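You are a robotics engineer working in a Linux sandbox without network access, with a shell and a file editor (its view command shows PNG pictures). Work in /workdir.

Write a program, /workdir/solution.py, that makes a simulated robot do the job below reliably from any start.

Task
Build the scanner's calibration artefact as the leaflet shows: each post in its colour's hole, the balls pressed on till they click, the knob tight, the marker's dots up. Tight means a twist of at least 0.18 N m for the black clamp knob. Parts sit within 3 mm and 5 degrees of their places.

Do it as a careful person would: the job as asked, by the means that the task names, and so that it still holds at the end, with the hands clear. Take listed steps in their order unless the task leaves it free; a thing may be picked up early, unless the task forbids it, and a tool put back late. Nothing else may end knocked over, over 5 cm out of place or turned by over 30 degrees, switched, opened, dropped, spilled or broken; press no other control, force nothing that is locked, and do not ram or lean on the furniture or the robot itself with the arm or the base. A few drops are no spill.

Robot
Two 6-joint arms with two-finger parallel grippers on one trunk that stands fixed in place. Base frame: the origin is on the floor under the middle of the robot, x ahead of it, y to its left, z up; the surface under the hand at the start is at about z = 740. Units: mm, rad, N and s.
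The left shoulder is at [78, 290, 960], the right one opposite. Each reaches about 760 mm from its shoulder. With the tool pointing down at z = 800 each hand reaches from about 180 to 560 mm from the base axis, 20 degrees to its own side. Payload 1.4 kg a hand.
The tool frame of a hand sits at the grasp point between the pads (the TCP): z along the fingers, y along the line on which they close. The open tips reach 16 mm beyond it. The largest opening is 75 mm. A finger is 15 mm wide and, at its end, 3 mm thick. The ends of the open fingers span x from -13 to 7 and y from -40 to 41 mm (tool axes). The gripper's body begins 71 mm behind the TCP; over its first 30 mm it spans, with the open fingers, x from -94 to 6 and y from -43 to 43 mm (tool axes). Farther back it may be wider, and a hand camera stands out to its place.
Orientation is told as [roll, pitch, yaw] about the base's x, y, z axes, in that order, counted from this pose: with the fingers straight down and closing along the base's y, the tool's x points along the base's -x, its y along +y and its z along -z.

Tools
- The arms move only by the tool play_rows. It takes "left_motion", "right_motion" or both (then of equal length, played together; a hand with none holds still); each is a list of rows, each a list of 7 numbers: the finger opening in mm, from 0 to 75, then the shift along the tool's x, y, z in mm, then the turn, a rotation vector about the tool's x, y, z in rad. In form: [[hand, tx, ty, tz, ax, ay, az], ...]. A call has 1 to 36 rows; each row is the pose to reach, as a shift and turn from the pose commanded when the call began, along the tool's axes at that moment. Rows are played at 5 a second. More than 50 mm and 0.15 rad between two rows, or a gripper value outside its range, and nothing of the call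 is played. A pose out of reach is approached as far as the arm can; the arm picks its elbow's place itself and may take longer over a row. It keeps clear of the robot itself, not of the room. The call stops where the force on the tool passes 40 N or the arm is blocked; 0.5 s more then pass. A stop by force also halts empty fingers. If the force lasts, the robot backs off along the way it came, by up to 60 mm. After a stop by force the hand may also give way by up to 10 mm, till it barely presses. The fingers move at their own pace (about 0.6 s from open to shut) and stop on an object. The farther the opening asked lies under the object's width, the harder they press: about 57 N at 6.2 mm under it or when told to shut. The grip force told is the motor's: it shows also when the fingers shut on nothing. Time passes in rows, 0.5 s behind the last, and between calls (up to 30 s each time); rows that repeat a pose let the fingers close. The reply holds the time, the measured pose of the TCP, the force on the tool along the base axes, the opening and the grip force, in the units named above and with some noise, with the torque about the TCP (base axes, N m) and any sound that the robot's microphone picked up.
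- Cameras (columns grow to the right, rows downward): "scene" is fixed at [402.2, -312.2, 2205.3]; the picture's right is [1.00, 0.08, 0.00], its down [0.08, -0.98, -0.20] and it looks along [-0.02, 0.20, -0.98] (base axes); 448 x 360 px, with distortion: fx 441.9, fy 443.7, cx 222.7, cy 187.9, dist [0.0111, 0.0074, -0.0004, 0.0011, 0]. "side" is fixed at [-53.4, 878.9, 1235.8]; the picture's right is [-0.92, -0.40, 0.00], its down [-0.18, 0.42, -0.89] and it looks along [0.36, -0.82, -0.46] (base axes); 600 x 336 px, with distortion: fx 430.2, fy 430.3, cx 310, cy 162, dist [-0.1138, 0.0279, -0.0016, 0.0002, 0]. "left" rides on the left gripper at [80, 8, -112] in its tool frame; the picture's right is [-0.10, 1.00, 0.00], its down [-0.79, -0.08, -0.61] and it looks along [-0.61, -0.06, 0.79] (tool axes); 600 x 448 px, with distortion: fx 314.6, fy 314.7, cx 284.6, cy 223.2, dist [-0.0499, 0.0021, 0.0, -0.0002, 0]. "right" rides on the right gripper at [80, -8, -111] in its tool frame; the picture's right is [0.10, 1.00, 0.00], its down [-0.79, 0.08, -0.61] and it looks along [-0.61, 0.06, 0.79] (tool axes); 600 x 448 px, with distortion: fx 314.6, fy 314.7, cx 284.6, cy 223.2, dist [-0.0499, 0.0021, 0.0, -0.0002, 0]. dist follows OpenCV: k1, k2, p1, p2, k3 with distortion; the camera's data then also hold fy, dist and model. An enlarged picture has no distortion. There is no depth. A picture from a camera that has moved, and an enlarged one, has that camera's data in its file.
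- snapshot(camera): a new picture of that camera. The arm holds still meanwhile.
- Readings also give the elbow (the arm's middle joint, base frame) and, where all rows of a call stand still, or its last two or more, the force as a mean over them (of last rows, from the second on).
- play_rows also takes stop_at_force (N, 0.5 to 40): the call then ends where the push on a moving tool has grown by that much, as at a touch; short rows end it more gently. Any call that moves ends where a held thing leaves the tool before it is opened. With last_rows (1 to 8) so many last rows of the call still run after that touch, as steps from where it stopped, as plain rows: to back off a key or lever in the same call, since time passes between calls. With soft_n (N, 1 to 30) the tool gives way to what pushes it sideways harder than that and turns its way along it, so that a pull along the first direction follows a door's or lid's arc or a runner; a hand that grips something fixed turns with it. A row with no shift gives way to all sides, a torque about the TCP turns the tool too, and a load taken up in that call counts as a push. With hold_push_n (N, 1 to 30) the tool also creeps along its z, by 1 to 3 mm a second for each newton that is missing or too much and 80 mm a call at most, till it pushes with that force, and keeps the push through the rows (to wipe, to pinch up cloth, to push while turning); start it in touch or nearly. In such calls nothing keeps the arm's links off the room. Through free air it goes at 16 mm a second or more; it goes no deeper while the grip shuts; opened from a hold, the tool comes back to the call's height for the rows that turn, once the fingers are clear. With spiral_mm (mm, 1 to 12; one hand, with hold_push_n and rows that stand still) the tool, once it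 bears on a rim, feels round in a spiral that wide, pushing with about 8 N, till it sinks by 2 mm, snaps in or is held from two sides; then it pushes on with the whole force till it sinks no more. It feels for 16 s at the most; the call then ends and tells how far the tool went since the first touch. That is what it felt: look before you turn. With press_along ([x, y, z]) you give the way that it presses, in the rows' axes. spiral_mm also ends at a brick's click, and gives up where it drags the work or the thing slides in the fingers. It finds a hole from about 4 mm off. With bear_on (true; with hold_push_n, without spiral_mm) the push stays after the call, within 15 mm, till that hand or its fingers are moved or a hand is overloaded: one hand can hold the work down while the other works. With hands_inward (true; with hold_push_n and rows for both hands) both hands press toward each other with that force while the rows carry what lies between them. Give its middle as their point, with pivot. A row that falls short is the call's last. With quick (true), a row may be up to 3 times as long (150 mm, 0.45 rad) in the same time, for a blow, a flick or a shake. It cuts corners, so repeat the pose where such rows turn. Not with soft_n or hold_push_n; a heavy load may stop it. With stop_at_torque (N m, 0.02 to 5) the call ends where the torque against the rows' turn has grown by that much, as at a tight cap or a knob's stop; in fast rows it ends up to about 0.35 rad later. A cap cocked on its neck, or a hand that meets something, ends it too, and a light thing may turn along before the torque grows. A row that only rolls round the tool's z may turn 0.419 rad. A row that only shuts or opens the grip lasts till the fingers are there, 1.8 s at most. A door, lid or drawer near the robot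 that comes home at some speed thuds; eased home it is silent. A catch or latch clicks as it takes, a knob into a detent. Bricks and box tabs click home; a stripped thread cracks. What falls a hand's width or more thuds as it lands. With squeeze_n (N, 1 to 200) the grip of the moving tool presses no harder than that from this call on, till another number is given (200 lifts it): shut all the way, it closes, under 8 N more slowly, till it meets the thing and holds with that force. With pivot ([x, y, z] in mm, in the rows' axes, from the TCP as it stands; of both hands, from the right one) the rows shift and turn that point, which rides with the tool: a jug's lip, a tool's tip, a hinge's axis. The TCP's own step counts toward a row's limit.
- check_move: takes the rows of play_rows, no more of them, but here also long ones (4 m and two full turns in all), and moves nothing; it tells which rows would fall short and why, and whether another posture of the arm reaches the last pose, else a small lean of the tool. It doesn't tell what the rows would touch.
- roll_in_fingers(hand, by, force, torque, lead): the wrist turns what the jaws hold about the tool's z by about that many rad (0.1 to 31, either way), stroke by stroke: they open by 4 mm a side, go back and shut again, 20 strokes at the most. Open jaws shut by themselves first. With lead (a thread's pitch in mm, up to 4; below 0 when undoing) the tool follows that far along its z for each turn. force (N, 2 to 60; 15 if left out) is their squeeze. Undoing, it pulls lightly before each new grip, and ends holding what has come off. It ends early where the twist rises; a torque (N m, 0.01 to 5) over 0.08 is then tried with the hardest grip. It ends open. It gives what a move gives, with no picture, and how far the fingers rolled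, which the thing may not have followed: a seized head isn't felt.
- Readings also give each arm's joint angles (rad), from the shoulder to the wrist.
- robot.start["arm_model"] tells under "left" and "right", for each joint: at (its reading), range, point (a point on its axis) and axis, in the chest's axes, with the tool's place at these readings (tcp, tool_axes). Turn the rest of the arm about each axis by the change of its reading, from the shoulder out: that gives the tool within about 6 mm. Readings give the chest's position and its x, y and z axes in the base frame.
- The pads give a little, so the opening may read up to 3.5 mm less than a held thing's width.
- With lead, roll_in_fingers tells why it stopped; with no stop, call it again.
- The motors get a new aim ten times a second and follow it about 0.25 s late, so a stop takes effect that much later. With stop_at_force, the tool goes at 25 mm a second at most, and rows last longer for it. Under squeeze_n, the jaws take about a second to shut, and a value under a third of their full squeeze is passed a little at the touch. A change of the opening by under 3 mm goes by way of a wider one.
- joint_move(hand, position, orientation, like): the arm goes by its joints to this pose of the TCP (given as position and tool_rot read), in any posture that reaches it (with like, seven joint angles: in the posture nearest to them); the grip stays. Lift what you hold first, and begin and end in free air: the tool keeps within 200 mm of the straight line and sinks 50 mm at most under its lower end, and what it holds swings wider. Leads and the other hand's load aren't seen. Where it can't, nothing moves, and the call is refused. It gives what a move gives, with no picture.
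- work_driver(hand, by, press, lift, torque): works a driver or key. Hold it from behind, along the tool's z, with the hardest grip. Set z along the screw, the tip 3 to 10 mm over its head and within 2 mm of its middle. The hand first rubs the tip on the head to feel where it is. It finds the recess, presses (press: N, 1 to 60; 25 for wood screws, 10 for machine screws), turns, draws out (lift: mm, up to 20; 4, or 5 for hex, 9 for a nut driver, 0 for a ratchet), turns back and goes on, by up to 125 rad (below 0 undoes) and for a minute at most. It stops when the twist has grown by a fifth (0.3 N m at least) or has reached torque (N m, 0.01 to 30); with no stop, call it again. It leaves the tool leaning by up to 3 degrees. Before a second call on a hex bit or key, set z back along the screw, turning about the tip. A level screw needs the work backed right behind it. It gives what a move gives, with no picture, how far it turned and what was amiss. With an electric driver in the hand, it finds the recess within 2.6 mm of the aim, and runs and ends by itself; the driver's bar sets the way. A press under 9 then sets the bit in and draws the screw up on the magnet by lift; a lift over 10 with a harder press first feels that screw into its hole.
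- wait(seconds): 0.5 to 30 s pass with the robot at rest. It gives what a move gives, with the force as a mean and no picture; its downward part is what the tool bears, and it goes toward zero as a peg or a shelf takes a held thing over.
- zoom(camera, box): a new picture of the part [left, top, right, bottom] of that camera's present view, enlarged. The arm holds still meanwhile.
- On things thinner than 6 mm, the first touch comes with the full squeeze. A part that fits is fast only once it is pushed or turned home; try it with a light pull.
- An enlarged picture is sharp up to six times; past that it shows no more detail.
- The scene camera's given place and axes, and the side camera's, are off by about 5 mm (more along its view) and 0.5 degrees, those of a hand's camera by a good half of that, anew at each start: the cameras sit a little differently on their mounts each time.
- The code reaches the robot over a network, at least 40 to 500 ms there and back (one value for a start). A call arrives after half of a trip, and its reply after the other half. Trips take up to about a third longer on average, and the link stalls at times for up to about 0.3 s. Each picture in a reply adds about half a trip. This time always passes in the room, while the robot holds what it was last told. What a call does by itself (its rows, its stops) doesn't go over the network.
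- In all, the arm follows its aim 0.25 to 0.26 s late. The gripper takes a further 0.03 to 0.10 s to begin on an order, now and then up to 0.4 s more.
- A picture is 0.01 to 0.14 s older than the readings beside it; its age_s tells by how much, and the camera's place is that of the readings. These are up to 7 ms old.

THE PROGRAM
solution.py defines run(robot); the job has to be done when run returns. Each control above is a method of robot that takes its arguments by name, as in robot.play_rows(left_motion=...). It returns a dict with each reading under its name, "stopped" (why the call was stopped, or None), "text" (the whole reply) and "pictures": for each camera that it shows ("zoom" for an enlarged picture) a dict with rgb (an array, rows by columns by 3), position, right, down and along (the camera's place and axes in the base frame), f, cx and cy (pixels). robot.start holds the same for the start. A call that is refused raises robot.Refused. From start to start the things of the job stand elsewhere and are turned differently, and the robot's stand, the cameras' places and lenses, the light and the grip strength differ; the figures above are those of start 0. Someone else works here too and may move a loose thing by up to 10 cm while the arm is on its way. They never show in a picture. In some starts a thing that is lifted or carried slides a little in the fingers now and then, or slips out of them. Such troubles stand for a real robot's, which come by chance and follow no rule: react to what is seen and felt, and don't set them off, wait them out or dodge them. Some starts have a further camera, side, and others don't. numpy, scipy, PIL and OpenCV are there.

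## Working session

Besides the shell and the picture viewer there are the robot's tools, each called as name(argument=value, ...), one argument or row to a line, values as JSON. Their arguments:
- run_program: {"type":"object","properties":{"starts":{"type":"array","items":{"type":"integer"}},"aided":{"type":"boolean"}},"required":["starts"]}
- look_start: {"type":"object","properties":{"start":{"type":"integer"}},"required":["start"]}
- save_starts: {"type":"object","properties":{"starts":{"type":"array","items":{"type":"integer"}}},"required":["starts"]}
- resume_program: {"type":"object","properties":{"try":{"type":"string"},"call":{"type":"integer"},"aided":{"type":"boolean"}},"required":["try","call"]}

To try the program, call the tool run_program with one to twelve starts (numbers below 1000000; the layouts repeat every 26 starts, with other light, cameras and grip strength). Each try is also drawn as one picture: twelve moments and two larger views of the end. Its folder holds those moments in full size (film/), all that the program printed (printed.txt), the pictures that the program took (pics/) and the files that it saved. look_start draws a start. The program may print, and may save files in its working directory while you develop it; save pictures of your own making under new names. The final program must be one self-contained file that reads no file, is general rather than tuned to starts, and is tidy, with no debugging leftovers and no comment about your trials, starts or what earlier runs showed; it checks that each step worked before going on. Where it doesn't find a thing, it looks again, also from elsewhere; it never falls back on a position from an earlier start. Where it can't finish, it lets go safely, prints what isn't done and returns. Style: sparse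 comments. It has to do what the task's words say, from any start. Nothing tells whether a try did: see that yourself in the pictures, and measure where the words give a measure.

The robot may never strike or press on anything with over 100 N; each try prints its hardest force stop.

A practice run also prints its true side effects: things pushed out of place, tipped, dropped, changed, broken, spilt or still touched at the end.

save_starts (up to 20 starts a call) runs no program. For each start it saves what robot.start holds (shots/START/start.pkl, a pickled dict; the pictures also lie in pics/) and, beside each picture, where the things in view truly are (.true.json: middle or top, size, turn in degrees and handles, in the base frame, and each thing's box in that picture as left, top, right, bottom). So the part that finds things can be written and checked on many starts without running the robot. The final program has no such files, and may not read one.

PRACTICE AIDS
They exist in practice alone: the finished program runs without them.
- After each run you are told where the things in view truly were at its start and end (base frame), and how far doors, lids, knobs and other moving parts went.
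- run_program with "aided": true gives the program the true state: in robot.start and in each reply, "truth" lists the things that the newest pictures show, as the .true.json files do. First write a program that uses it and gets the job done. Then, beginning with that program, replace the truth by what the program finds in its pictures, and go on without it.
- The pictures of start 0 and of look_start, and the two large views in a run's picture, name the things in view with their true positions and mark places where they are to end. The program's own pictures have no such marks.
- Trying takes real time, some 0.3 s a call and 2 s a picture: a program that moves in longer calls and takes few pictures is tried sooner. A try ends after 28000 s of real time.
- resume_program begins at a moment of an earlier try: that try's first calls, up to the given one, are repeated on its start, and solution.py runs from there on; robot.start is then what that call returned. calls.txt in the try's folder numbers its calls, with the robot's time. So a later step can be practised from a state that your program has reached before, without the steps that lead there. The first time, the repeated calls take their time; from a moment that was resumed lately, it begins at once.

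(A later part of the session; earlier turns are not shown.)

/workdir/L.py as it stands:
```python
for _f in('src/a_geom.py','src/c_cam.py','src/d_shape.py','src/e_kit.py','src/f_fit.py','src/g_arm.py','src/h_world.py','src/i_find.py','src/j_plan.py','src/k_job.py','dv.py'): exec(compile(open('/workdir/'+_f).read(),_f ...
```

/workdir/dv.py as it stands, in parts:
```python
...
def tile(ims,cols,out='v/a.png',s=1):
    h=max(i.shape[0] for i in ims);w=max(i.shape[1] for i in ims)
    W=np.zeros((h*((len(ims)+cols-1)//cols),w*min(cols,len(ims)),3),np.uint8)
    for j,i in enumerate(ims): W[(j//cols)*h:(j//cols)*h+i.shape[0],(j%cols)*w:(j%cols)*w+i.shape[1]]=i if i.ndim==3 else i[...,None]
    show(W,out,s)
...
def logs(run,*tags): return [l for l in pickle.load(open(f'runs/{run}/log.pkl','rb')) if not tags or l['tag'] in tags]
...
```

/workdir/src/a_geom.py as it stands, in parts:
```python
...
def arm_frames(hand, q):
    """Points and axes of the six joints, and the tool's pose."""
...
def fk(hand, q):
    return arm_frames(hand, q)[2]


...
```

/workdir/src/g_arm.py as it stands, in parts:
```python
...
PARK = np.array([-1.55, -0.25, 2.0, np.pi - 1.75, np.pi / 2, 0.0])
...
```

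run_program(
  starts=[52,53,54,58,59,62,37,38,41,42,43,71],
  aided=true,
)

```text
start 52: the program ran to its end; ended at 1609 s after 762 calls; force stops 0; side effects: none; picture: runs/031_start52/film.png
truly, at the start (base frame, mm): artefact base middle [386.0, 62.0, 775.0], turned -94.0 degrees; long post middle [440.0, 364.0, 796.0], turned -84.0 degrees; medium post middle [432.0, 439.0, 785.0], turned -84.0 degrees; short post middle [223.0, 191.0, 766.0], turned -167.0 degrees; medium post middle [449.0, 290.0, 785.0], turned -84.0 degrees; short post middle [327.0, 467.0, 774.0], turned -66.0 degrees; large step block middle [233.0, 290.0, 754.0], turned -177.0 degrees; medium step block middle [200.0, 42.0, 746.0], turned -179.0 degrees; small step block middle [526.0, -32.0, 746.0], turned 35.0 degrees; dot marker block middle [316.0, -246.0, 759.0], turned 48.0 degrees; reference ball middle [243.0, -312.0, 766.0], turned -28.0 degrees; reference ball middle [197.0, -41.0, 758.0], turned 32.0 degrees; reference ball middle [481.0, -424.0, 758.0], turned -63.0 degrees; reference ball middle [417.0, -293.0, 766.0], turned -23.0 degrees; reference ball middle [435.0, -109.0, 758.0], turned -29.0 degrees; black clamp knob middle [212.0, 139.0, 752.0], turned -172.0 degrees
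truly, at the end (base frame, mm): artefact base middle [386.0, 62.0, 775.0], turned -94.0 degrees; long post middle [445.0, 150.0, 797.0], turned -103.0 degrees; medium post middle [341.0, 157.0, 786.0], turned -132.0 degrees; short post middle [335.0, 78.0, 775.0], turned 158.0 degrees; medium post middle [440.0, 80.0, 786.0], turned -117.0 degrees; short post middle [391.0, 119.0, 775.0], turned -130.0 degrees; large step block middle [422.0, -2.0, 768.0], turned 86.0 degrees; medium step block middle [422.0, -2.0, 780.0], turned -94.0 degrees; small step block middle [422.0, -3.0, 792.0], turned 87.0 degrees; dot marker block middle [342.0, 3.0, 773.0], turned 86.0 degrees; reference ball middle [341.0, 158.0, 832.0], turned 104.0 degrees; reference ball middle [445.0, 151.0, 854.0], turned 87.0 degrees; reference ball middle [391.0, 119.0, 810.0], turned 8.0 degrees; reference ball middle [336.0, 78.0, 810.0], turned 33.0 degrees; reference ball middle [440.0, 80.0, 832.0], turned -63.0 degrees; black clamp knob middle [423.0, 9.0, 810.0], turned -131.0 degrees
0:37 1:54 2:38 3:190 4:39 5:37 6:43 7:31 8:33 9:39 10:39 11:36 12:33 13:34 14:38 The artefact is built.

start 53: the program ran to its end; ended at 1936 s after 836 calls; force stops 0; side effects: none; picture: runs/031_start53/film.png
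truly, at the start (base frame, mm): artefact base middle [349.0, -60.0, 775.0], turned -97.0 degrees; long post middle [486.0, 278.0, 796.0], turned -90.0 degrees; medium post middle [486.0, 353.0, 785.0], turned -90.0 degrees; short post middle [395.0, 324.0, 774.0], turned 38.0 degrees; medium post middle [486.0, 203.0, 785.0], turned -90.0 degrees; short post middle [269.0, 203.0, 774.0], turned -47.0 degrees; large step block middle [291.0, 365.0, 754.0], turned 88.0 degrees; medium step block middle [548.0, 223.0, 753.0], turned 112.0 degrees; small step block middle [543.0, -9.0, 746.0], turned 172.0 degrees; dot marker block middle [359.0, -414.0, 759.0], turned -93.0 degrees; reference ball middle [390.0, -315.0, 766.0], turned 156.0 degrees; reference ball middle [238.0, -337.0, 758.0], turned 26.0 degrees; reference ball middle [530.0, -158.0, 755.0], turned 59.0 degrees; reference ball middle [582.0, -336.0, 758.0], turned 101.0 degrees; reference ball middle [644.0, -349.0, 758.0], turned -6.0 degrees; black clamp knob middle [402.0, 103.0, 752.0], turned 173.0 degrees
truly, at the end (base frame, mm): artefact base middle [349.0, -60.0, 775.0], turned -97.0 degrees; long post middle [412.0, 26.0, 797.0], turned -126.0 degrees; medium post middle [403.0, -44.0, 786.0], turned -143.0 degrees; short post middle [356.0, -3.0, 775.0], turned 0.0 degrees; medium post middle [308.0, 38.0, 786.0], turned -114.0 degrees; short post middle [298.0, -42.0, 775.0], turned -40.0 degrees; large step block middle [381.0, -126.0, 768.0], turned -98.0 degrees; medium step block middle [381.0, -126.0, 780.0], turned 82.0 degrees; small step block middle [381.0, -126.0, 792.0], turned 82.0 degrees; dot marker block middle [301.0, -117.0, 773.0], turned -7.0 degrees; reference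 ball middle [298.0, -42.0, 810.0], turned -151.0 degrees; reference ball middle [308.0, 38.0, 832.0], turned 169.0 degrees; reference ball middle [412.0, 25.0, 854.0], turned -27.0 degrees; reference ball middle [355.0, -3.0, 810.0], turned 154.0 degrees; reference ball middle [403.0, -44.0, 832.0], turned 46.0 degrees; black clamp knob middle [383.0, -114.0, 810.0], turned 109.0 degrees
0:64 1:37 2:52 3:171 4:36 5:40 6:34 7:36 8:36 9:48 10:39 11:36 12:76 13:33 14:56 The artefact is built.

start 54: the program ran to its end; ended at 1866 s after 960 calls; force stops 0; side effects: none; picture: runs/031_start54/film.png
truly, at the start (base frame, mm): artefact base middle [464.0, 17.0, 775.0], turned -1.0 degrees; long post middle [482.0, 305.0, 796.0], turned -90.0 degrees; medium post middle [482.0, 380.0, 785.0], turned -90.0 degrees; short post middle [588.0, 198.0, 766.0], turned 112.0 degrees; medium post middle [482.0, 230.0, 785.0], turned -90.0 degrees; short post middle [453.0, 242.0, 774.0], turned 92.0 degrees; large step block middle [314.0, 250.0, 754.0], turned -164.0 degrees; medium step block middle [237.0, 377.0, 750.0], turned -84.0 degrees; small step block middle [287.0, -108.0, 746.0], turned -140.0 degrees; dot marker block middle [295.0, -374.0, 759.0], turned -100.0 degrees; reference ball middle [597.0, -201.0, 758.0], turned 138.0 degrees; reference ball middle [573.0, -134.0, 758.0], turned -105.0 degrees; reference ball middle [576.0, -275.0, 758.0], turned -6.0 degrees; reference ball middle [463.0, -99.0, 754.0], turned -26.0 degrees; reference ball middle [403.0, -332.0, 766.0], turned -38.0 degrees; black clamp knob middle [569.0, 305.0, 752.0], turned -32.0 degrees
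truly, at the end (base frame, mm): artefact base middle [463.0, 18.0, 775.0], turned -1.0 degrees; long post middle [371.0, 70.0, 797.0], turned -123.0 degrees; medium post middle [441.0, 70.0, 786.0], turned -136.0 degrees; short post middle [451.0, -34.0, 775.0], turned 81.0 degrees; medium post middle [371.0, -34.0, 786.0], turned -123.0 degrees; short post middle [406.0, 18.0, 775.0], turned 75.0 degrees; large step block middle [525.0, 58.0, 768.0], turned 180.0 degrees; medium step block middle [525.0, 58.0, 780.0], turned 0.0 degrees; small step block middle [525.0, 58.0, 792.0], turned 0.0 degrees; dot marker block middle [524.0, -23.0, 773.0], turned -1.0 degrees; reference ball middle [406.0, 18.0, 810.0], turned 168.0 degrees; reference ball middle [371.0, -34.0, 832.0], turned -76.0 degrees; reference ball middle [451.0, -34.0, 810.0], turned 37.0 degrees; reference ball middle [371.0, 71.0, 854.0], turned 68.0 degrees; reference ball middle [442.0, 70.0, 832.0], turned 7.0 degrees; black clamp knob middle [514.0, 57.0, 810.0], turned -153.0 degrees
0:110 1:76 2:38 3:242 4:64 5:37 6:30 7:32 8:51 9:38 10:37 11:30 12:31 13:38 14:62 The artefact is built.

start 58: the program ran to its end; ended at 1882 s after 815 calls; force stops 0; side effects: none; picture: runs/031_start58/film.png
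truly, at the start (base frame, mm): artefact base middle [486.0, -35.0, 775.0], turned 90.0 degrees; long post middle [482.0, 255.0, 796.0], turned -90.0 degrees; medium post middle [482.0, 330.0, 785.0], turned -90.0 degrees; short post middle [374.0, 84.0, 766.0], turned -45.0 degrees; medium post middle [482.0, 180.0, 785.0], turned -90.0 degrees; short post middle [398.0, 183.0, 774.0], turned 54.0 degrees; large step block middle [281.0, 43.0, 746.0], turned 19.0 degrees; medium step block middle [378.0, 461.0, 746.0], turned -56.0 degrees; small step block middle [284.0, -305.0, 754.0], turned 29.0 degrees; dot marker block middle [282.0, -103.0, 751.0], turned -75.0 degrees; reference ball middle [573.0, -458.0, 758.0], turned 151.0 degrees; reference ball middle [588.0, -268.0, 758.0], turned -99.0 degrees; reference ball middle [536.0, -209.0, 758.0], turned -148.0 degrees; reference ball middle [442.0, -518.0, 758.0], turned 46.0 degrees; reference ball middle [284.0, -513.0, 758.0], turned 101.0 degrees; black clamp knob middle [584.0, 175.0, 752.0], turned 110.0 degrees
truly, at the end (base frame, mm): artefact base middle [486.0, -35.0, 775.0], turned 90.0 degrees; long post middle [435.0, -127.0, 797.0], turned -135.0 degrees; medium post middle [539.0, -127.0, 786.0], turned -134.0 degrees; short post middle [486.0, -92.0, 775.0], turned -59.0 degrees; medium post middle [434.0, -58.0, 786.0], turned -120.0 degrees; short post middle [538.0, -47.0, 775.0], turned 24.0 degrees; large step block middle [446.0, 27.0, 768.0], turned -90.0 degrees; medium step block middle [446.0, 27.0, 780.0], turned -90.0 degrees; small step block middle [446.0, 26.0, 792.0], turned 91.0 degrees; dot marker block middle [526.0, 27.0, 773.0], turned 1.0 degrees; reference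 ball middle [486.0, -92.0, 810.0], turned -163.0 degrees; reference ball middle [434.0, -58.0, 832.0], turned -53.0 degrees; reference ball middle [435.0, -128.0, 854.0], turned -134.0 degrees; reference ball middle [538.0, -47.0, 810.0], turned 106.0 degrees; reference ball middle [538.0, -127.0, 832.0], turned -168.0 degrees; black clamp knob middle [446.0, 15.0, 810.0], turned 1.0 degrees
0:85 1:33 2:73 3:186 4:36 5:36 6:34 7:35 8:37 9:36 10:39 11:37 12:32 13:35 14:35 The artefact is built.

start 59: the program crashed; ended at 6 s after 2 calls; force stops 0; side effects: none; picture: runs/031_start59/film.png
truly, at the start (base frame, mm): artefact base middle [319.0, 81.0, 775.0], turned 179.0 degrees; long post middle [452.0, 420.0, 796.0], turned -86.0 degrees; medium post middle [446.0, 495.0, 785.0], turned -86.0 degrees; short post middle [218.0, 216.0, 766.0], turned -117.0 degrees; medium post middle [458.0, 346.0, 785.0], turned -86.0 degrees; short post middle [270.0, 220.0, 766.0], turned 178.0 degrees; large step block middle [220.0, 455.0, 753.0], turned -127.0 degrees; medium step block middle [471.0, 221.0, 746.0], turned -104.0 degrees; small step block middle [434.0, -73.0, 752.0], turned -94.0 degrees; dot marker block middle [262.0, -371.0, 751.0], turned 4.0 degrees; reference ball middle [214.0, -34.0, 758.0], turned 88.0 degrees; reference ball middle [552.0, -65.0, 758.0], turned 81.0 degrees; reference ball middle [327.0, -175.0, 766.0], turned -43.0 degrees; reference ball middle [529.0, -163.0, 758.0], turned -70.0 degrees; reference ball middle [376.0, -297.0, 766.0], turned -58.0 degrees; black clamp knob middle [376.0, 299.0, 760.0], turned 24.0 degrees
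truly, at the end (base frame, mm): artefact base middle [319.0, 81.0, 775.0], turned 179.0 degrees; long post middle [452.0, 420.0, 796.0], turned -86.0 degrees; medium post middle [446.0, 495.0, 785.0], turned -86.0 degrees; short post middle [218.0, 216.0, 766.0], turned -117.0 degrees; medium post middle [458.0, 346.0, 785.0], turned -86.0 degrees; short post middle [270.0, 220.0, 766.0], turned 178.0 degrees; large step block middle [220.0, 455.0, 753.0], turned -127.0 degrees; medium step block middle [471.0, 221.0, 746.0], turned -104.0 degrees; small step block middle [434.0, -73.0, 752.0], turned -94.0 degrees; dot marker block middle [262.0, -371.0, 751.0], turned 4.0 degrees; reference ball middle [214.0, -34.0, 758.0], turned 88.0 degrees; reference ball middle [552.0, -65.0, 758.0], turned 81.0 degrees; reference ball middle [327.0, -175.0, 766.0], turned -43.0 degrees; reference ball middle [529.0, -163.0, 758.0], turned -70.0 degrees; reference ball middle [376.0, -297.0, 766.0], turned -58.0 degrees; black clamp knob middle [376.0, 299.0, 760.0], turned 24.0 degrees
Traceback (most recent call last):
  File "solution.py", line 2304, in run
    job.prepare()
    ~~~~~~~~~~~^^
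  File "solution.py", line 2160, in prepare
    self.park()
    ~~~~~~~~~^^
  File "solution.py", line 1619, in park
    self.move(arm, arm.at(np.r_[min(arm.q[0], 0), PARK[1:]]), False)
    ~~~~~~~~~^^^^^^^^^^^^^^^^^^^^^^^^^^^^^^^^^^^^^^^^^^^^^^^^^^^^^^^
  File "solution.py", line 1623, in move
    relief, goal, width = Relief(self.things()), arm.solve(T), round(max(arm.grip, arm.width))
                                 ~~~~~~~~~~~^^
  File "solution.py", line 1536, in things
    return self.fixed + [self.assembly(steps)] + [t for t in self.loose if t is not but and t is not self.held]
                         ~~~~~~~~~~~~~^^^^^^^
  File "solution.py", line 1530, in assembly
    thing = Thing("base", self.base.T)
                          ^^^^^^^^^^^
AttributeError: 'NoneType' object has no attribute 'T'

start 62: the program ran to its end; ended at 1666 s after 830 calls; force stops 0; side effects: none; picture: runs/031_start62/film.png
truly, at the start (base frame, mm): artefact base middle [420.0, -122.0, 775.0], turned -17.0 degrees; long post middle [482.0, 205.0, 796.0], turned -90.0 degrees; medium post middle [482.0, 280.0, 785.0], turned -90.0 degrees; short post middle [517.0, 205.0, 774.0], turned 5.0 degrees; medium post middle [482.0, 130.0, 785.0], turned -90.0 degrees; short post middle [322.0, 51.0, 766.0], turned 0.0 degrees; large step block middle [239.0, 255.0, 751.0], turned -79.0 degrees; medium step block middle [348.0, 273.0, 754.0], turned -98.0 degrees; small step block middle [598.0, -327.0, 746.0], turned -148.0 degrees; dot marker block middle [379.0, -272.0, 757.0], turned 15.0 degrees; reference ball middle [299.0, -585.0, 758.0], turned 73.0 degrees; reference ball middle [657.0, -529.0, 758.0], turned -160.0 degrees; reference ball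 middle [481.0, -367.0, 766.0], turned -169.0 degrees; reference ball middle [262.0, -199.0, 755.0], turned 20.0 degrees; reference ball middle [240.0, -471.0, 758.0], turned -106.0 degrees; black clamp knob middle [556.0, 56.0, 752.0], turned 90.0 degrees
truly, at the end (base frame, mm): artefact base middle [420.0, -121.0, 775.0], turned -17.0 degrees; long post middle [347.0, -45.0, 797.0], turned -137.0 degrees; medium post middle [317.0, -145.0, 786.0], turned -137.0 degrees; short post middle [394.0, -168.0, 775.0], turned 49.0 degrees; medium post middle [414.0, -65.0, 786.0], turned -108.0 degrees; short post middle [365.0, -105.0, 775.0], turned -17.0 degrees; large step block middle [491.0, -101.0, 768.0], turned -19.0 degrees; medium step block middle [491.0, -101.0, 780.0], turned 163.0 degrees; small step block middle [491.0, -101.0, 792.0], turned 163.0 degrees; dot marker block middle [468.0, -177.0, 773.0], turned 73.0 degrees; reference ball middle [394.0, -168.0, 810.0], turned 103.0 degrees; reference ball middle [317.0, -146.0, 832.0], turned -103.0 degrees; reference ball middle [365.0, -106.0, 810.0], turned -112.0 degrees; reference ball middle [347.0, -45.0, 854.0], turned 95.0 degrees; reference ball middle [414.0, -66.0, 832.0], turned -93.0 degrees; black clamp knob middle [479.0, -97.0, 810.0], turned 31.0 degrees
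0:81 1:48 2:37 3:182 4:29 5:31 6:44 7:28 8:37 9:34 10:44 11:32 12:34 13:40 14:85 The artefact is built.

start 37: the program ran to its end; ended at 1631 s after 871 calls; force stops 0; side effects: none; picture: runs/031_start37/film.png
truly, at the start (base frame, mm): artefact base middle [447.0, 50.0, 775.0], turned -90.0 degrees; long post middle [485.0, 361.0, 796.0], turned -89.0 degrees; medium post middle [484.0, 436.0, 785.0], turned -89.0 degrees; short post middle [574.0, 484.0, 766.0], turned -108.0 degrees; medium post middle [487.0, 286.0, 785.0], turned -89.0 degrees; short post middle [365.0, 209.0, 766.0], turned -133.0 degrees; large step block middle [265.0, 490.0, 752.0], turned 118.0 degrees; medium step block middle [278.0, 166.0, 746.0], turned 23.0 degrees; small step block middle [363.0, -116.0, 751.0], turned -141.0 degrees; dot marker block middle [288.0, -374.0, 759.0], turned -172.0 degrees; reference ball middle [406.0, -316.0, 766.0], turned 75.0 degrees; reference ball middle [544.0, -379.0, 758.0], turned 37.0 degrees; reference ball middle [635.0, -189.0, 758.0], turned 83.0 degrees; reference ball middle [390.0, -445.0, 758.0], turned 43.0 degrees; reference ball middle [517.0, -300.0, 766.0], turned 33.0 degrees; black clamp knob middle [221.0, 317.0, 752.0], turned -37.0 degrees
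truly, at the end (base frame, mm): artefact base middle [447.0, 50.0, 775.0], turned -90.0 degrees; long post middle [499.0, 142.0, 797.0], turned -118.0 degrees; medium post middle [395.0, 142.0, 786.0], turned -134.0 degrees; short post middle [395.0, 62.0, 775.0], turned -167.0 degrees; medium post middle [499.0, 72.0, 786.0], turned -119.0 degrees; short post middle [447.0, 107.0, 775.0], turned -148.0 degrees; large step block middle [487.0, -12.0, 768.0], turned -90.0 degrees; medium step block middle [487.0, -11.0, 780.0], turned -91.0 degrees; small step block middle [487.0, -11.0, 792.0], turned -88.0 degrees; dot marker block middle [408.0, -12.0, 773.0], turned -180.0 degrees; reference ball middle [499.0, 72.0, 832.0], turned 106.0 degrees; reference ball middle [395.0, 142.0, 832.0], turned 98.0 degrees; reference ball middle [499.0, 142.0, 854.0], turned 113.0 degrees; reference ball middle [394.0, 62.0, 810.0], turned 118.0 degrees; reference ball middle [447.0, 107.0, 810.0], turned 78.0 degrees; black clamp knob middle [487.0, 0.0, 810.0], turned 12.0 degrees
0:49 1:72 2:70 3:220 4:35 5:57 6:43 7:36 8:33 9:48 10:34 11:35 12:30 13:29 14:35 The artefact is built.

start 38: the program ran to its end; ended at 1823 s after 790 calls; force stops 0; side effects: none; picture: runs/031_start38/film.png
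truly, at the start (base frame, mm): artefact base middle [456.0, -66.0, 775.0], turned 65.0 degrees; long post middle [582.0, 255.0, 796.0], turned -90.0 degrees; medium post middle [582.0, 330.0, 785.0], turned -90.0 degrees; short post middle [361.0, 252.0, 774.0], turned 52.0 degrees; medium post middle [582.0, 180.0, 785.0], turned -90.0 degrees; short post middle [679.0, 181.0, 766.0], turned 131.0 degrees; large step block middle [361.0, 344.0, 754.0], turned 116.0 degrees; medium step block middle [356.0, 171.0, 754.0], turned 16.0 degrees; small step block middle [386.0, -328.0, 754.0], turned -161.0 degrees; dot marker block middle [359.0, -404.0, 759.0], turned 39.0 degrees; reference ball middle [517.0, -503.0, 758.0], turned 173.0 degrees; reference ball middle [566.0, -315.0, 766.0], turned 86.0 degrees; reference ball middle [629.0, -409.0, 766.0], turned -52.0 degrees; reference ball middle [516.0, -438.0, 766.0], turned -70.0 degrees; reference ball middle [683.0, -209.0, 758.0], turned 120.0 degrees; black clamp knob middle [642.0, 46.0, 752.0], turned -150.0 degrees
truly, at the end (base frame, mm): artefact base middle [456.0, -66.0, 775.0], turned 66.0 degrees; long post middle [370.0, -128.0, 797.0], turned -145.0 degrees; medium post middle [399.0, -64.0, 786.0], turned -129.0 degrees; short post middle [432.0, -118.0, 775.0], turned 12.0 degrees; medium post middle [465.0, -171.0, 786.0], turned -114.0 degrees; short post middle [498.0, -98.0, 775.0], turned 106.0 degrees; large step block middle [445.0, 7.0, 768.0], turned 65.0 degrees; medium step block middle [445.0, 7.0, 780.0], turned -115.0 degrees; small step block middle [445.0, 7.0, 792.0], turned -114.0 degrees; dot marker block middle [518.0, -26.0, 773.0], turned 155.0 degrees; reference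 ball middle [465.0, -172.0, 832.0], turned -92.0 degrees; reference ball middle [498.0, -98.0, 810.0], turned 107.0 degrees; reference ball middle [400.0, -64.0, 832.0], turned -1.0 degrees; reference ball middle [432.0, -118.0, 810.0], turned -34.0 degrees; reference ball middle [370.0, -128.0, 854.0], turned 141.0 degrees; black clamp knob middle [440.0, -4.0, 810.0], turned 151.0 degrees
0:40 1:59 2:38 3:199 4:47 5:40 6:40 7:37 8:36 9:29 10:38 11:29 12:39 13:35 14:34 The artefact is built.

start 41: the program crashed; ended at 7 s after 2 calls; force stops 0; side effects: none; picture: runs/031_start41/film.png
truly, at the start (base frame, mm): artefact base middle [455.0, 133.0, 775.0], turned -92.0 degrees; long post middle [488.0, 408.0, 796.0], turned -91.0 degrees; medium post middle [490.0, 483.0, 785.0], turned -91.0 degrees; short post middle [371.0, 431.0, 774.0], turned -15.0 degrees; medium post middle [487.0, 333.0, 785.0], turned -91.0 degrees; short post middle [231.0, 448.0, 766.0], turned 26.0 degrees; large step block middle [575.0, 408.0, 751.0], turned -153.0 degrees; medium step block middle [263.0, 145.0, 746.0], turned 110.0 degrees; small step block middle [274.0, -60.0, 750.0], turned 141.0 degrees; dot marker block middle [328.0, -221.0, 759.0], turned 52.0 degrees; reference ball middle [572.0, -81.0, 758.0], turned -114.0 degrees; reference ball middle [314.0, -138.0, 766.0], turned 139.0 degrees; reference ball middle [390.0, -309.0, 766.0], turned -9.0 degrees; reference ball middle [389.0, -108.0, 766.0], turned -70.0 degrees; reference ball middle [629.0, -219.0, 758.0], turned -144.0 degrees; black clamp knob middle [327.0, 246.0, 752.0], turned 163.0 degrees
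truly, at the end (base frame, mm): artefact base middle [455.0, 133.0, 775.0], turned -92.0 degrees; long post middle [488.0, 408.0, 796.0], turned -91.0 degrees; medium post middle [490.0, 483.0, 785.0], turned -91.0 degrees; short post middle [371.0, 431.0, 774.0], turned -15.0 degrees; medium post middle [487.0, 333.0, 785.0], turned -91.0 degrees; short post middle [231.0, 448.0, 766.0], turned 26.0 degrees; large step block middle [575.0, 408.0, 751.0], turned -153.0 degrees; medium step block middle [263.0, 145.0, 746.0], turned 110.0 degrees; small step block middle [274.0, -60.0, 750.0], turned 141.0 degrees; dot marker block middle [328.0, -221.0, 759.0], turned 52.0 degrees; reference ball middle [572.0, -81.0, 758.0], turned -114.0 degrees; reference ball middle [314.0, -138.0, 766.0], turned 139.0 degrees; reference ball middle [390.0, -309.0, 766.0], turned -9.0 degrees; reference ball middle [389.0, -108.0, 766.0], turned -70.0 degrees; reference ball middle [629.0, -219.0, 758.0], turned -144.0 degrees; black clamp knob middle [327.0, 246.0, 752.0], turned 163.0 degrees
Traceback (most recent call last):
  File "solution.py", line 2304, in run
    job.prepare()
    ~~~~~~~~~~~^^
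  File "solution.py", line 2160, in prepare
    self.park()
    ~~~~~~~~~^^
  File "solution.py", line 1619, in park
    self.move(arm, arm.at(np.r_[min(arm.q[0], 0), PARK[1:]]), False)
    ~~~~~~~~~^^^^^^^^^^^^^^^^^^^^^^^^^^^^^^^^^^^^^^^^^^^^^^^^^^^^^^^
  File "solution.py", line 1623, in move
    relief, goal, width = Relief(self.things()), arm.solve(T), round(max(arm.grip, arm.width))
                                 ~~~~~~~~~~~^^
  File "solution.py", line 1536, in things
    return self.fixed + [self.assembly(steps)] + [t for t in self.loose if t is not but and t is not self.held]
                         ~~~~~~~~~~~~~^^^^^^^
  File "solution.py", line 1530, in assembly
    thing = Thing("base", self.base.T)
                          ^^^^^^^^^^^
AttributeError: 'NoneType' object has no attribute 'T'

start 42: the program ran to its end; ended at 1723 s after 864 calls; force stops 0; side effects: none; picture: runs/031_start42/film.png
truly, at the start (base frame, mm): artefact base middle [534.0, 16.0, 775.0], turned -176.0 degrees; long post middle [532.0, 355.0, 796.0], turned -90.0 degrees; medium post middle [532.0, 430.0, 785.0], turned -90.0 degrees; short post middle [281.0, 435.0, 766.0], turned -22.0 degrees; medium post middle [532.0, 280.0, 785.0], turned -90.0 degrees; short post middle [404.0, 536.0, 766.0], turned -119.0 degrees; large step block middle [420.0, 365.0, 754.0], turned 70.0 degrees; medium step block middle [613.0, 307.0, 751.0], turned -17.0 degrees; small step block middle [367.0, -389.0, 751.0], turned -129.0 degrees; dot marker block middle [324.0, 44.0, 751.0], turned -25.0 degrees; reference ball middle [496.0, -163.0, 766.0], turned 153.0 degrees; reference ball middle [443.0, -317.0, 766.0], turned -169.0 degrees; reference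 ball middle [643.0, -294.0, 758.0], turned 164.0 degrees; reference ball middle [391.0, -215.0, 766.0], turned 45.0 degrees; reference ball middle [312.0, -230.0, 766.0], turned 75.0 degrees; black clamp knob middle [622.0, 191.0, 752.0], turned 15.0 degrees
truly, at the end (base frame, mm): artefact base middle [534.0, 16.0, 775.0], turned -176.0 degrees; long post middle [629.0, -29.0, 797.0], turned -117.0 degrees; medium post middle [559.0, -34.0, 786.0], turned -146.0 degrees; short post middle [542.0, 69.0, 775.0], turned -106.0 degrees; medium post middle [622.0, 75.0, 786.0], turned -117.0 degrees; short post middle [591.0, 20.0, 775.0], turned -176.0 degrees; large step block middle [475.0, -28.0, 768.0], turned -176.0 degrees; medium step block middle [474.0, -28.0, 780.0], turned 4.0 degrees; small step block middle [474.0, -28.0, 792.0], turned -176.0 degrees; dot marker block middle [469.0, 52.0, 773.0], turned 5.0 degrees; reference ball middle [622.0, 75.0, 832.0], turned 157.0 degrees; reference ball middle [559.0, -35.0, 832.0], turned -134.0 degrees; reference ball middle [629.0, -29.0, 854.0], turned -178.0 degrees; reference ball middle [591.0, 21.0, 810.0], turned 79.0 degrees; reference ball middle [542.0, 70.0, 810.0], turned 95.0 degrees; black clamp knob middle [487.0, -27.0, 810.0], turned -50.0 degrees
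0:82 1:41 2:54 3:216 4:34 5:49 6:41 7:41 8:33 9:33 10:36 11:38 12:40 13:42 14:38 The artefact is built.

start 43: the program ran to its end; ended at 1558 s after 761 calls; force stops 0; side effects: none; picture: runs/031_start43/film.png
truly, at the start (base frame, mm): artefact base middle [418.0, 71.0, 775.0], turned 171.0 degrees; long post middle [432.0, 305.0, 796.0], turned -90.0 degrees; medium post middle [432.0, 380.0, 785.0], turned -90.0 degrees; short post middle [565.0, 365.0, 766.0], turned -71.0 degrees; medium post middle [432.0, 230.0, 785.0], turned -90.0 degrees; short post middle [328.0, 418.0, 774.0], turned -84.0 degrees; large step block middle [224.0, 74.0, 746.0], turned 0.0 degrees; medium step block middle [278.0, 491.0, 746.0], turned -14.0 degrees; small step block middle [316.0, -207.0, 754.0], turned 162.0 degrees; dot marker block middle [437.0, -496.0, 751.0], turned -6.0 degrees; reference ball middle [285.0, -115.0, 758.0], turned 83.0 degrees; reference ball middle [191.0, -142.0, 758.0], turned -93.0 degrees; reference ball middle [374.0, -456.0, 758.0], turned -79.0 degrees; reference ball middle [288.0, -434.0, 758.0], turned -116.0 degrees; reference ball middle [526.0, -246.0, 758.0], turned 50.0 degrees; black clamp knob middle [221.0, -11.0, 752.0], turned 7.0 degrees
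truly, at the end (base frame, mm): artefact base middle [418.0, 71.0, 775.0], turned 171.0 degrees; long post middle [501.0, 6.0, 797.0], turned -114.0 degrees; medium post middle [432.0, 16.0, 786.0], turned -144.0 degrees; short post middle [437.0, 120.0, 775.0], turned -108.0 degrees; medium post middle [517.0, 108.0, 786.0], turned -99.0 degrees; short post middle [474.0, 62.0, 775.0], turned -138.0 degrees; large step block middle [351.0, 41.0, 768.0], turned -9.0 degrees; medium step block middle [350.0, 41.0, 780.0], turned -9.0 degrees; small step block middle [350.0, 40.0, 792.0], turned 171.0 degrees; dot marker block middle [363.0, 119.0, 773.0], turned 81.0 degrees; reference ball middle [474.0, 63.0, 810.0], turned 119.0 degrees; reference ball middle [501.0, 6.0, 854.0], turned -12.0 degrees; reference ball middle [432.0, 16.0, 832.0], turned 33.0 degrees; reference ball middle [517.0, 108.0, 832.0], turned -17.0 degrees; reference ball middle [437.0, 120.0, 810.0], turned 102.0 degrees; black clamp knob middle [363.0, 39.0, 810.0], turned -28.0 degrees
0:45 1:36 2:38 3:174 4:40 5:37 6:38 7:35 8:44 9:40 10:37 11:39 12:33 13:43 14:39 The artefact is built.

start 71: the program ran to its end; ended at 2105 s after 943 calls; force stops 0; side effects: none; picture: runs/031_start71/film.png
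truly, at the start (base frame, mm): artefact base middle [531.0, -6.0, 775.0], turned 93.0 degrees; long post middle [543.0, 312.0, 796.0], turned -91.0 degrees; medium post middle [545.0, 387.0, 785.0], turned -91.0 degrees; short post middle [592.0, 325.0, 774.0], turned -42.0 degrees; medium post middle [542.0, 237.0, 785.0], turned -91.0 degrees; short post middle [304.0, 28.0, 766.0], turned -160.0 degrees; large step block middle [351.0, 468.0, 751.0], turned 141.0 degrees; medium step block middle [271.0, 307.0, 746.0], turned 90.0 degrees; small step block middle [377.0, -491.0, 746.0], turned 158.0 degrees; dot marker block middle [566.0, -394.0, 759.0], turned -15.0 degrees; reference ball middle [434.0, -206.0, 766.0], turned 24.0 degrees; reference ball middle [322.0, -142.0, 758.0], turned 172.0 degrees; reference ball middle [342.0, -302.0, 766.0], turned 87.0 degrees; reference ball middle [669.0, -237.0, 758.0], turned -88.0 degrees; reference ball middle [389.0, -118.0, 758.0], turned 102.0 degrees; black clamp knob middle [442.0, 308.0, 760.0], turned -126.0 degrees
truly, at the end (base frame, mm): artefact base middle [531.0, -6.0, 775.0], turned 93.0 degrees; long post middle [484.0, -101.0, 797.0], turned -132.0 degrees; medium post middle [480.0, -31.0, 786.0], turned -147.0 degrees; short post middle [584.0, -15.0, 775.0], turned 5.0 degrees; medium post middle [588.0, -95.0, 786.0], turned -133.0 degrees; short post middle [534.0, -63.0, 775.0], turned 173.0 degrees; large step block middle [488.0, 54.0, 768.0], turned -87.0 degrees; medium step block middle [488.0, 54.0, 780.0], turned -86.0 degrees; small step block middle [488.0, 53.0, 792.0], turned -87.0 degrees; dot marker block middle [568.0, 59.0, 773.0], turned 93.0 degrees; reference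 ball middle [481.0, -31.0, 832.0], turned 27.0 degrees; reference ball middle [583.0, -15.0, 810.0], turned -155.0 degrees; reference ball middle [534.0, -62.0, 810.0], turned 90.0 degrees; reference ball middle [485.0, -101.0, 854.0], turned -57.0 degrees; reference ball middle [588.0, -95.0, 832.0], turned 90.0 degrees; black clamp knob middle [489.0, 42.0, 810.0], turned 164.0 degrees
0:58 1:69 2:62 3:229 4:58 5:38 6:39 7:33 8:60 9:60 10:41 11:41 12:37 13:30 14:40 The artefact is built.
```

```bash
cd /workdir; cp -r src bak/src_031; cat runs/031_start59/notes.txt runs/031_start41/notes.txt; python3 - <<'E'
exec(open('L.py').read())
for r in ('031_start59','031_start41','031_start52','031_start53','031_start54','031_start58','031_start62','031_start37','031_start38','031_start42','031_start43','031_start71'):
    for l in logs(r,'q')[:2]: print(r,l['hand'],np.degrees(np.delete(l['q'],2)-PARK),l['force'],l['t'])
E
```

```text
[2]    reply play_rows the right forearm leant on something, up to 22 N | stopped in row 9 (right hand): the arm was blocked; the commanded pose is now the measured one
[2]    reply play_rows the right forearm leant on something, up to 18 N | stopped in row 9 (right hand): the arm was blocked; the commanded pose is now the measured one
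031_start59 left [ 0.4   0.74 -0.8  -0.61  0.58  0.8 ] [2.3, 3.0, 1.6] 3.5
031_start59 right [25.5   8.02 -4.98 -3.01  0.58 -7.62] [-1.7, 2.8, -0.9] 5.9
031_start41 left [ 0.29  0.23 -0.17 -0.61  0.81  0.69] [1.4, 4.2, 2.9] 3.7
031_start41 right [25.61  7.73 -4.41 -3.13  0.99 -7.62] [-2.0, 2.7, -1.5] 6.3
031_start52 left [-0.52  0.11 -0.92 -0.32  0.7   0.11] [2.6, 4.1, 2.7] 3.9
031_start52 right [ 0.8   0.52 -1.2   0.88  0.81  1.2 ] [0.6, -4.3, 3.6] 8.0
031_start53 left [ 0.29  0.4  -0.8  -0.32  0.58  0.8 ] [2.3, 3.6, 2.9] 4.1
031_start53 right [ 0.11  0.63 -1.09  0.94  0.81  0.4 ] [1.7, -4.4, 3.8] 8.4
031_start54 left [ 1.09  0.92 -0.69 -1.01  0.81 -0.11] [1.7, 4.6, 1.8] 3.5
031_start54 right [ 0.63  0.23 -0.57 -0.32  0.41 -0.52] [0.5, -4.7, 2.5] 6.8
031_start58 left [ 0.11  1.2  -1.09  0.88  0.7   0.57] [1.3, 4.3, 2.5] 4.1
031_start58 right [ 0.52  0.74 -0.92 -0.55  0.81 -0.69] [1.5, -2.9, 2.2] 7.6
031_start62 left [ 0.    0.92 -1.38 -0.21  0.58  0.4 ] [1.1, 4.2, 2.1] 4.3
031_start62 right [-0.17  0.63 -0.57 -1.12  0.18  0.17] [1.8, -3.8, 3.0] 7.7
031_start37 left [ 0.11  0.92 -0.92 -0.95  0.81  0.69] [0.5, 3.6, 3.2] 3.5
031_start37 right [ 0.29  0.63 -0.52 -0.95  0.7  -0.8 ] [0.6, -4.1, 3.1] 6.7
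031_start38 left [-0.11  1.03 -0.92 -0.72  0.53 -1.32] [1.6, 4.1, 3.6] 3.5
031_start38 right [ 0.52  0.63 -0.57 -0.84  0.01  0.97] [1.8, -3.3, 2.6] 7.6
031_start42 left [ 0.29  0.63 -1.09 -0.61  0.93  0.8 ] [0.9, 4.0, 1.8] 3.5
031_start42 right [ 0.29  0.52 -0.8  -0.55  0.58 -0.92] [1.0, -3.6, 2.5] 6.8
031_start43 left [ 0.63  0.63 -0.52 -0.95  0.58 -0.69] [2.9, 3.9, 2.4] 3.3
031_start43 right [ 0.63  0.8  -0.8   0.65  0.7   0.97] [1.5, -3.5, 3.4] 6.8
031_start71 left [ 0.92  0.92 -0.97  0.65  0.58  1.32] [1.8, 3.2, 2.4] 3.8
031_start71 right [ 0.    1.2  -1.32 -0.32  0.41  0.57] [0.1, -4.3, 2.3] 8.4
```

```bash
cd /workdir; grep -hE "TROUBLE|FAILED|SHORT|REFUSED|ADRIFT|reply" runs/031_*/notes.txt | sed 's/^\[[0-9]*\]//' | cut -c1-90 | sed 's/[-0-9.]\+/#/g' | sort | uniq -c | sort -rn | head -30; grep -E "TROUBLE" runs/031_*/notes.txt | cut -c1-200
```

```text
     50     reply play_rows heard: snap
      8     reply play_rows stopped in row # (left hand): the arm was blocked; the commanded pose 
      4  ADRIFT [#  # #  # # #]
      3  ADRIFT [# #  #  # # #]
      3  ADRIFT [ #  #  # #  #  #]
      2  ADRIFT [# #  # # # #]
      2  ADRIFT [# #  # #  #  #]
      2  ADRIFT [# #  #  # #  #]
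      2  ADRIFT [ # #  # # # #]
      2     reply play_rows the right forearm leant on something, up to # N | stopped in row # (r
      1  TROUBLE Lost('the orange block is not where it was') [([#, #, #], #, #)]
      1  TROUBLE Lost('the grey block has slipped out') [([#, #, #], #, #)]
      1  TROUBLE Lost('the ball is not where it was') [([#, #, #], #, #), ([#
      1  ADRIFT [# #  #  # #   #]
      1  ADRIFT [# #  #  #  # #]
      1  ADRIFT [# #  #  #  # # ]
      1  ADRIFT [# #   #  # # #]
      1  ADRIFT [#  # # #  # #]
      1  ADRIFT [#  # # #  #  # ]
      1  ADRIFT [#  # # #    #  #]
      1  ADRIFT [#  # #  #  #  #]
      1  ADRIFT [#  # #   # #  #  ]
      1  ADRIFT [#  # #   #  # # ]
      1  ADRIFT [#  #  # #   #  #]
      1  ADRIFT [#  #  #  # # #]
      1  ADRIFT [#  #   # #  #  #]
      1  ADRIFT [ # # #  # # #]
      1  ADRIFT [ # #  # # #   #]
      1  ADRIFT [ # #  # #  # #]
      1  ADRIFT [ # #  # #  #  #]
runs/031_start52/notes.txt:[79] TROUBLE Lost('the orange block is not where it was') [([251.0, 7.0, 746.0], -167.0, 0)]
runs/031_start53/notes.txt:[680] TROUBLE Lost('the ball is not where it was') [([298.0, -42.0, 810.0], -151.0, 0), ([238.0, -337.0, 758.0], 26.0, 0), ([530.0, -158.0, 755.0], 59.0, 67), ([355.0, -3.0,
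runs/031_start54/notes.txt:[53] TROUBLE Lost('the grey block has slipped out') [([320.0, 246.0, 754.0], -163.0, 0)]
```

View /workdir/runs/031_start59/film.png

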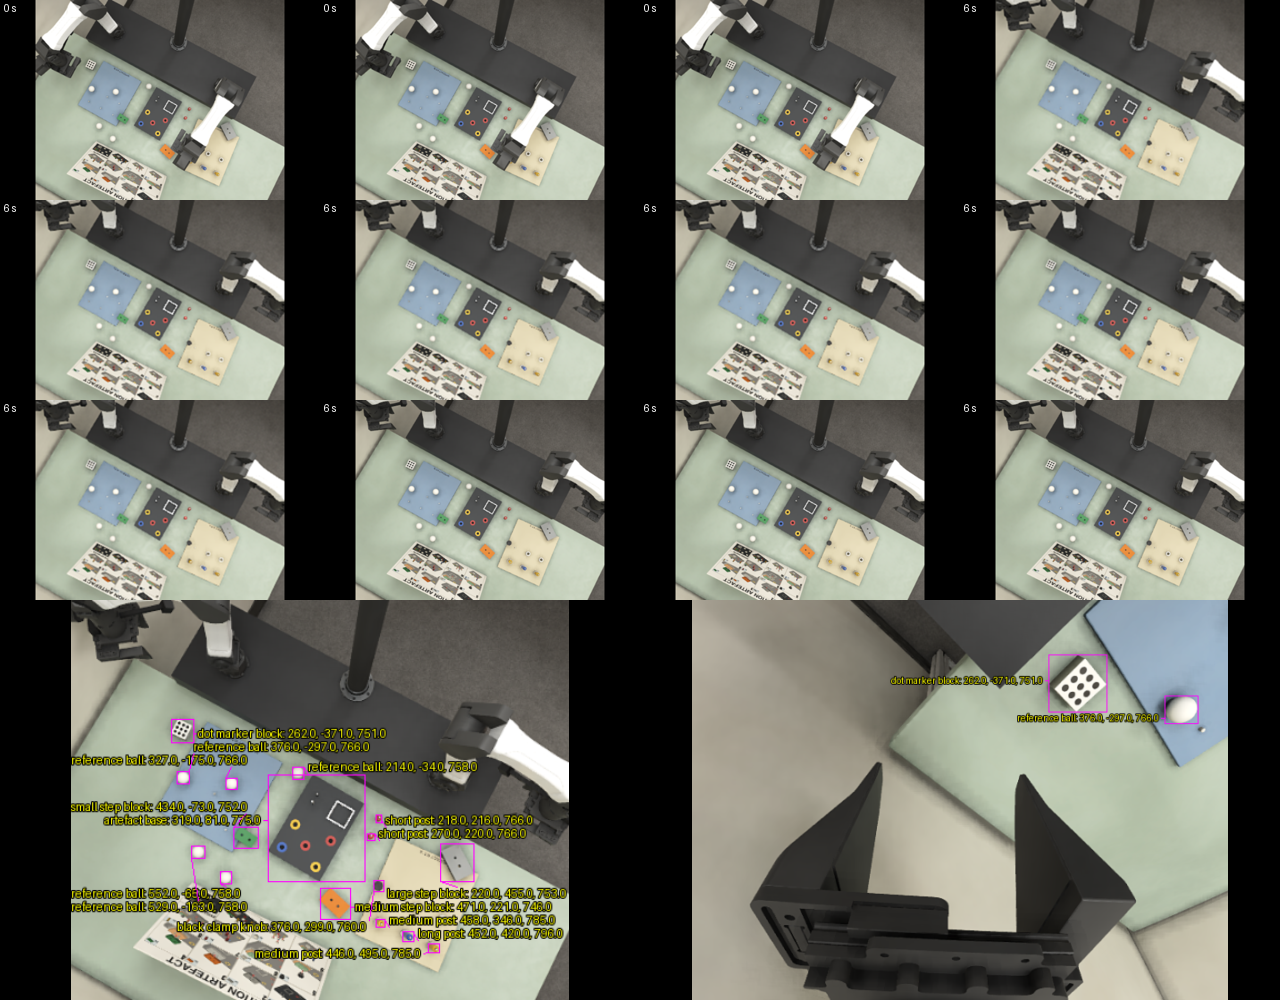

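```bash
cd /workdir; ls runs/031_start59 runs/031_start59/pics runs/031_start59/film; cat runs/031_start59/calls.txt; python3 - <<'E'
exec(open('L.py').read())
for r in ('031_start59','031_start41','029_start33','031_start52'):
    for l in logs(r,'q')[:2]: print(r,l['hand'],l['q'],fk(l['hand'],np.delete(l['q'],2))[:3,3], l['rows'])
    print(np.array(arm_frames('right',np.delete(l['q'],2))[0]).round())
E
```

```text
runs/031_start59:
calls.txt
film
film.png
log.pkl
notes.txt
pics
printed.txt
solution.py

runs/031_start59/film:
00_0s.png
01_0s.png
02_0s.png
03_6s.png
04_6s.png
05_6s.png
06_6s.png
07_6s.png
08_6s.png
09_6s.png
10_6s.png
11_6s.png

runs/031_start59/pics:
000_left.json
000_left.png
000_right.json
000_right.png
000_scene.json
000_scene.png
000_side.json
000_side.png
1 3.5 s play_rows
2 5.9 s play_rows
031_start59 left [-1.54 -0.24  0.    1.99  1.38  1.58  0.01] [ 63.6  468.53 991.46] [[75.0, 292.45045160168553, 183.08653425878987, -27.72886683913316, 0.006895608096787489, 0.0074946494791065, -1.5568629066293993]]
031_start59 right [-1.1  -0.11  0.    1.91  1.34  1.58 -0.13] [ 142.89 -481.67  984.21] [[75.0, 233.25393588708653, -66.39358549572398, -27.044074521455855, -0.013817285714564868, -0.01907263009155248, 1.5377427256136575]]
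[[  60. -300.  960.]
 [  69. -318.  960.]
 [  56. -292. 1222.]
 [ 169. -517. 1224.]
 [ 169. -517. 1150.]
 [ 169. -517. 1150.]]
031_start41 left [-1.54 -0.25  0.    2.    1.38  1.58  0.01] [ 62.44 465.8  990.47] [[75.0, 265.3212416801745, 238.68427736231732, -29.799121488199717, -0.00043533577969898525, 0.00406267378328794, -1.5561153104615761]]
031_start41 right [-1.1  -0.12  0.    1.92  1.34  1.59 -0.13] [ 141.3  -480.22  982.99] [[75.0, 233.4795475235844, -64.06967187806276, -28.5834765514536, -0.021077816719986396, -0.01112240790697885, 1.5377528699798841]]
[[  60. -300.  960.]
 [  69. -318.  960.]
 [  55. -291. 1222.]
 [ 169. -516. 1223.]
 [ 169. -516. 1149.]
 [ 169. -516. 1149.]]
029_start33 left [-1.54 -0.23  0.    1.98  1.38  1.58  0.01] [ 62.91 470.89 991.15] [[75.0, 223.08289697689094, 185.82868078358723, -3.9864456945399525, 0.002690888458123415, 0.00487347399367473, -1.557162641928236]]
029_start33 right [-1.54 -0.24  0.    1.98  1.4   1.58  0.02] [  64.55 -464.8   992.89] [[75.0, 215.12464332572324, -431.5025022944, -9.219686076519565, 0.0038356343156222476, 0.0037860356123359203, 1.5690168344777153]]
[[  60. -300.  960.]
 [  61. -320.  960.]
 [  59. -258. 1216.]
 [  67. -509. 1233.]
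 [  67. -509. 1159.]
 [  67. -509. 1159.]]
031_start52 left [-1.56 -0.25  0.    1.98  1.39  1.58  0.  ] [ 60.03 467.46 993.72] [[75.0, 244.35718219641365, 322.6979944819997, -33.618020097463614, -0.008351421727471763, -0.013041436402570813, -1.563673302842096]]
031_start52 right [-1.54 -0.24  0.    1.98  1.41  1.58  0.02] [  64.26 -463.7   994.62] [[75.0, 197.26349241589216, -369.17890146971774, 5.340674970876989, 0.00748107427833403, -0.014539949620033011, 1.565646433364039]]
[[  60. -300.  960.]
 [  61. -320.  960.]
 [  59. -257. 1216.]
 [  67. -508. 1235.]
 [  67. -508. 1161.]
 [  67. -508. 1161.]]
```

```bash
cd /workdir; for r in 031_start59 031_start41; do cat runs/$r/pics/000_side.json | tr -d ' \n' | cut -c1-300; echo; done; python3 - <<'E'
exec(open('L.py').read())
ims=[np.array(Image.open(f'runs/{r}/{f}').convert('RGB')) for r in ('031_start59','031_start41') for f in ('pics/000_scene.png','pics/000_side.png','film/11_6s.png' if r.endswith('59') else 'film/11_7s.png') if os.path.exists(f'runs/{r}/{f}')]
print([i.shape for i in ims]); tile(ims,3,s=0.9)
E
ls runs/031_start41/film runs/031_start41/pics
```

```text
{"position":[-66.8,905.3,1223.3],"right":[-0.9029,-0.4298,0.0],"down":[-0.1888,0.3965,-0.8984],"along":[0.3862,-0.8112,-0.4392],"f":377.9,"cx":310.0,"cy":162.0,"fy":377.9,"dist":[-0.1138,0.0279,-0.0016,0.0002,0],"model":"radial","age_s":0.064}

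{"position":[157.9,1274.1,1176.2],"right":[-0.9782,-0.2079,0.0],"down":[-0.0558,0.2624,-0.9633],"along":[0.2003,-0.9423,-0.2683],"f":430.2,"cx":310.0,"cy":162.0,"fy":430.3,"dist":[-0.1138,0.0279,-0.0016,0.0002,0],"model":"radial","age_s":0.094}

[(360, 448, 3), (336, 600, 3), (400, 640, 3), (360, 448, 3), (336, 600, 3), (400, 640, 3)]
runs/031_start41/film:
00_0s.png
01_0s.png
02_0s.png
03_6s.png
04_6s.png
05_6s.png
06_6s.png
07_6s.png
08_6s.png
09_7s.png
10_7s.png
11_7s.png

runs/031_start41/pics:
000_left.json
000_left.png
000_right.json
000_right.png
000_scene.json
000_scene.png
000_side.json
000_side.png
```

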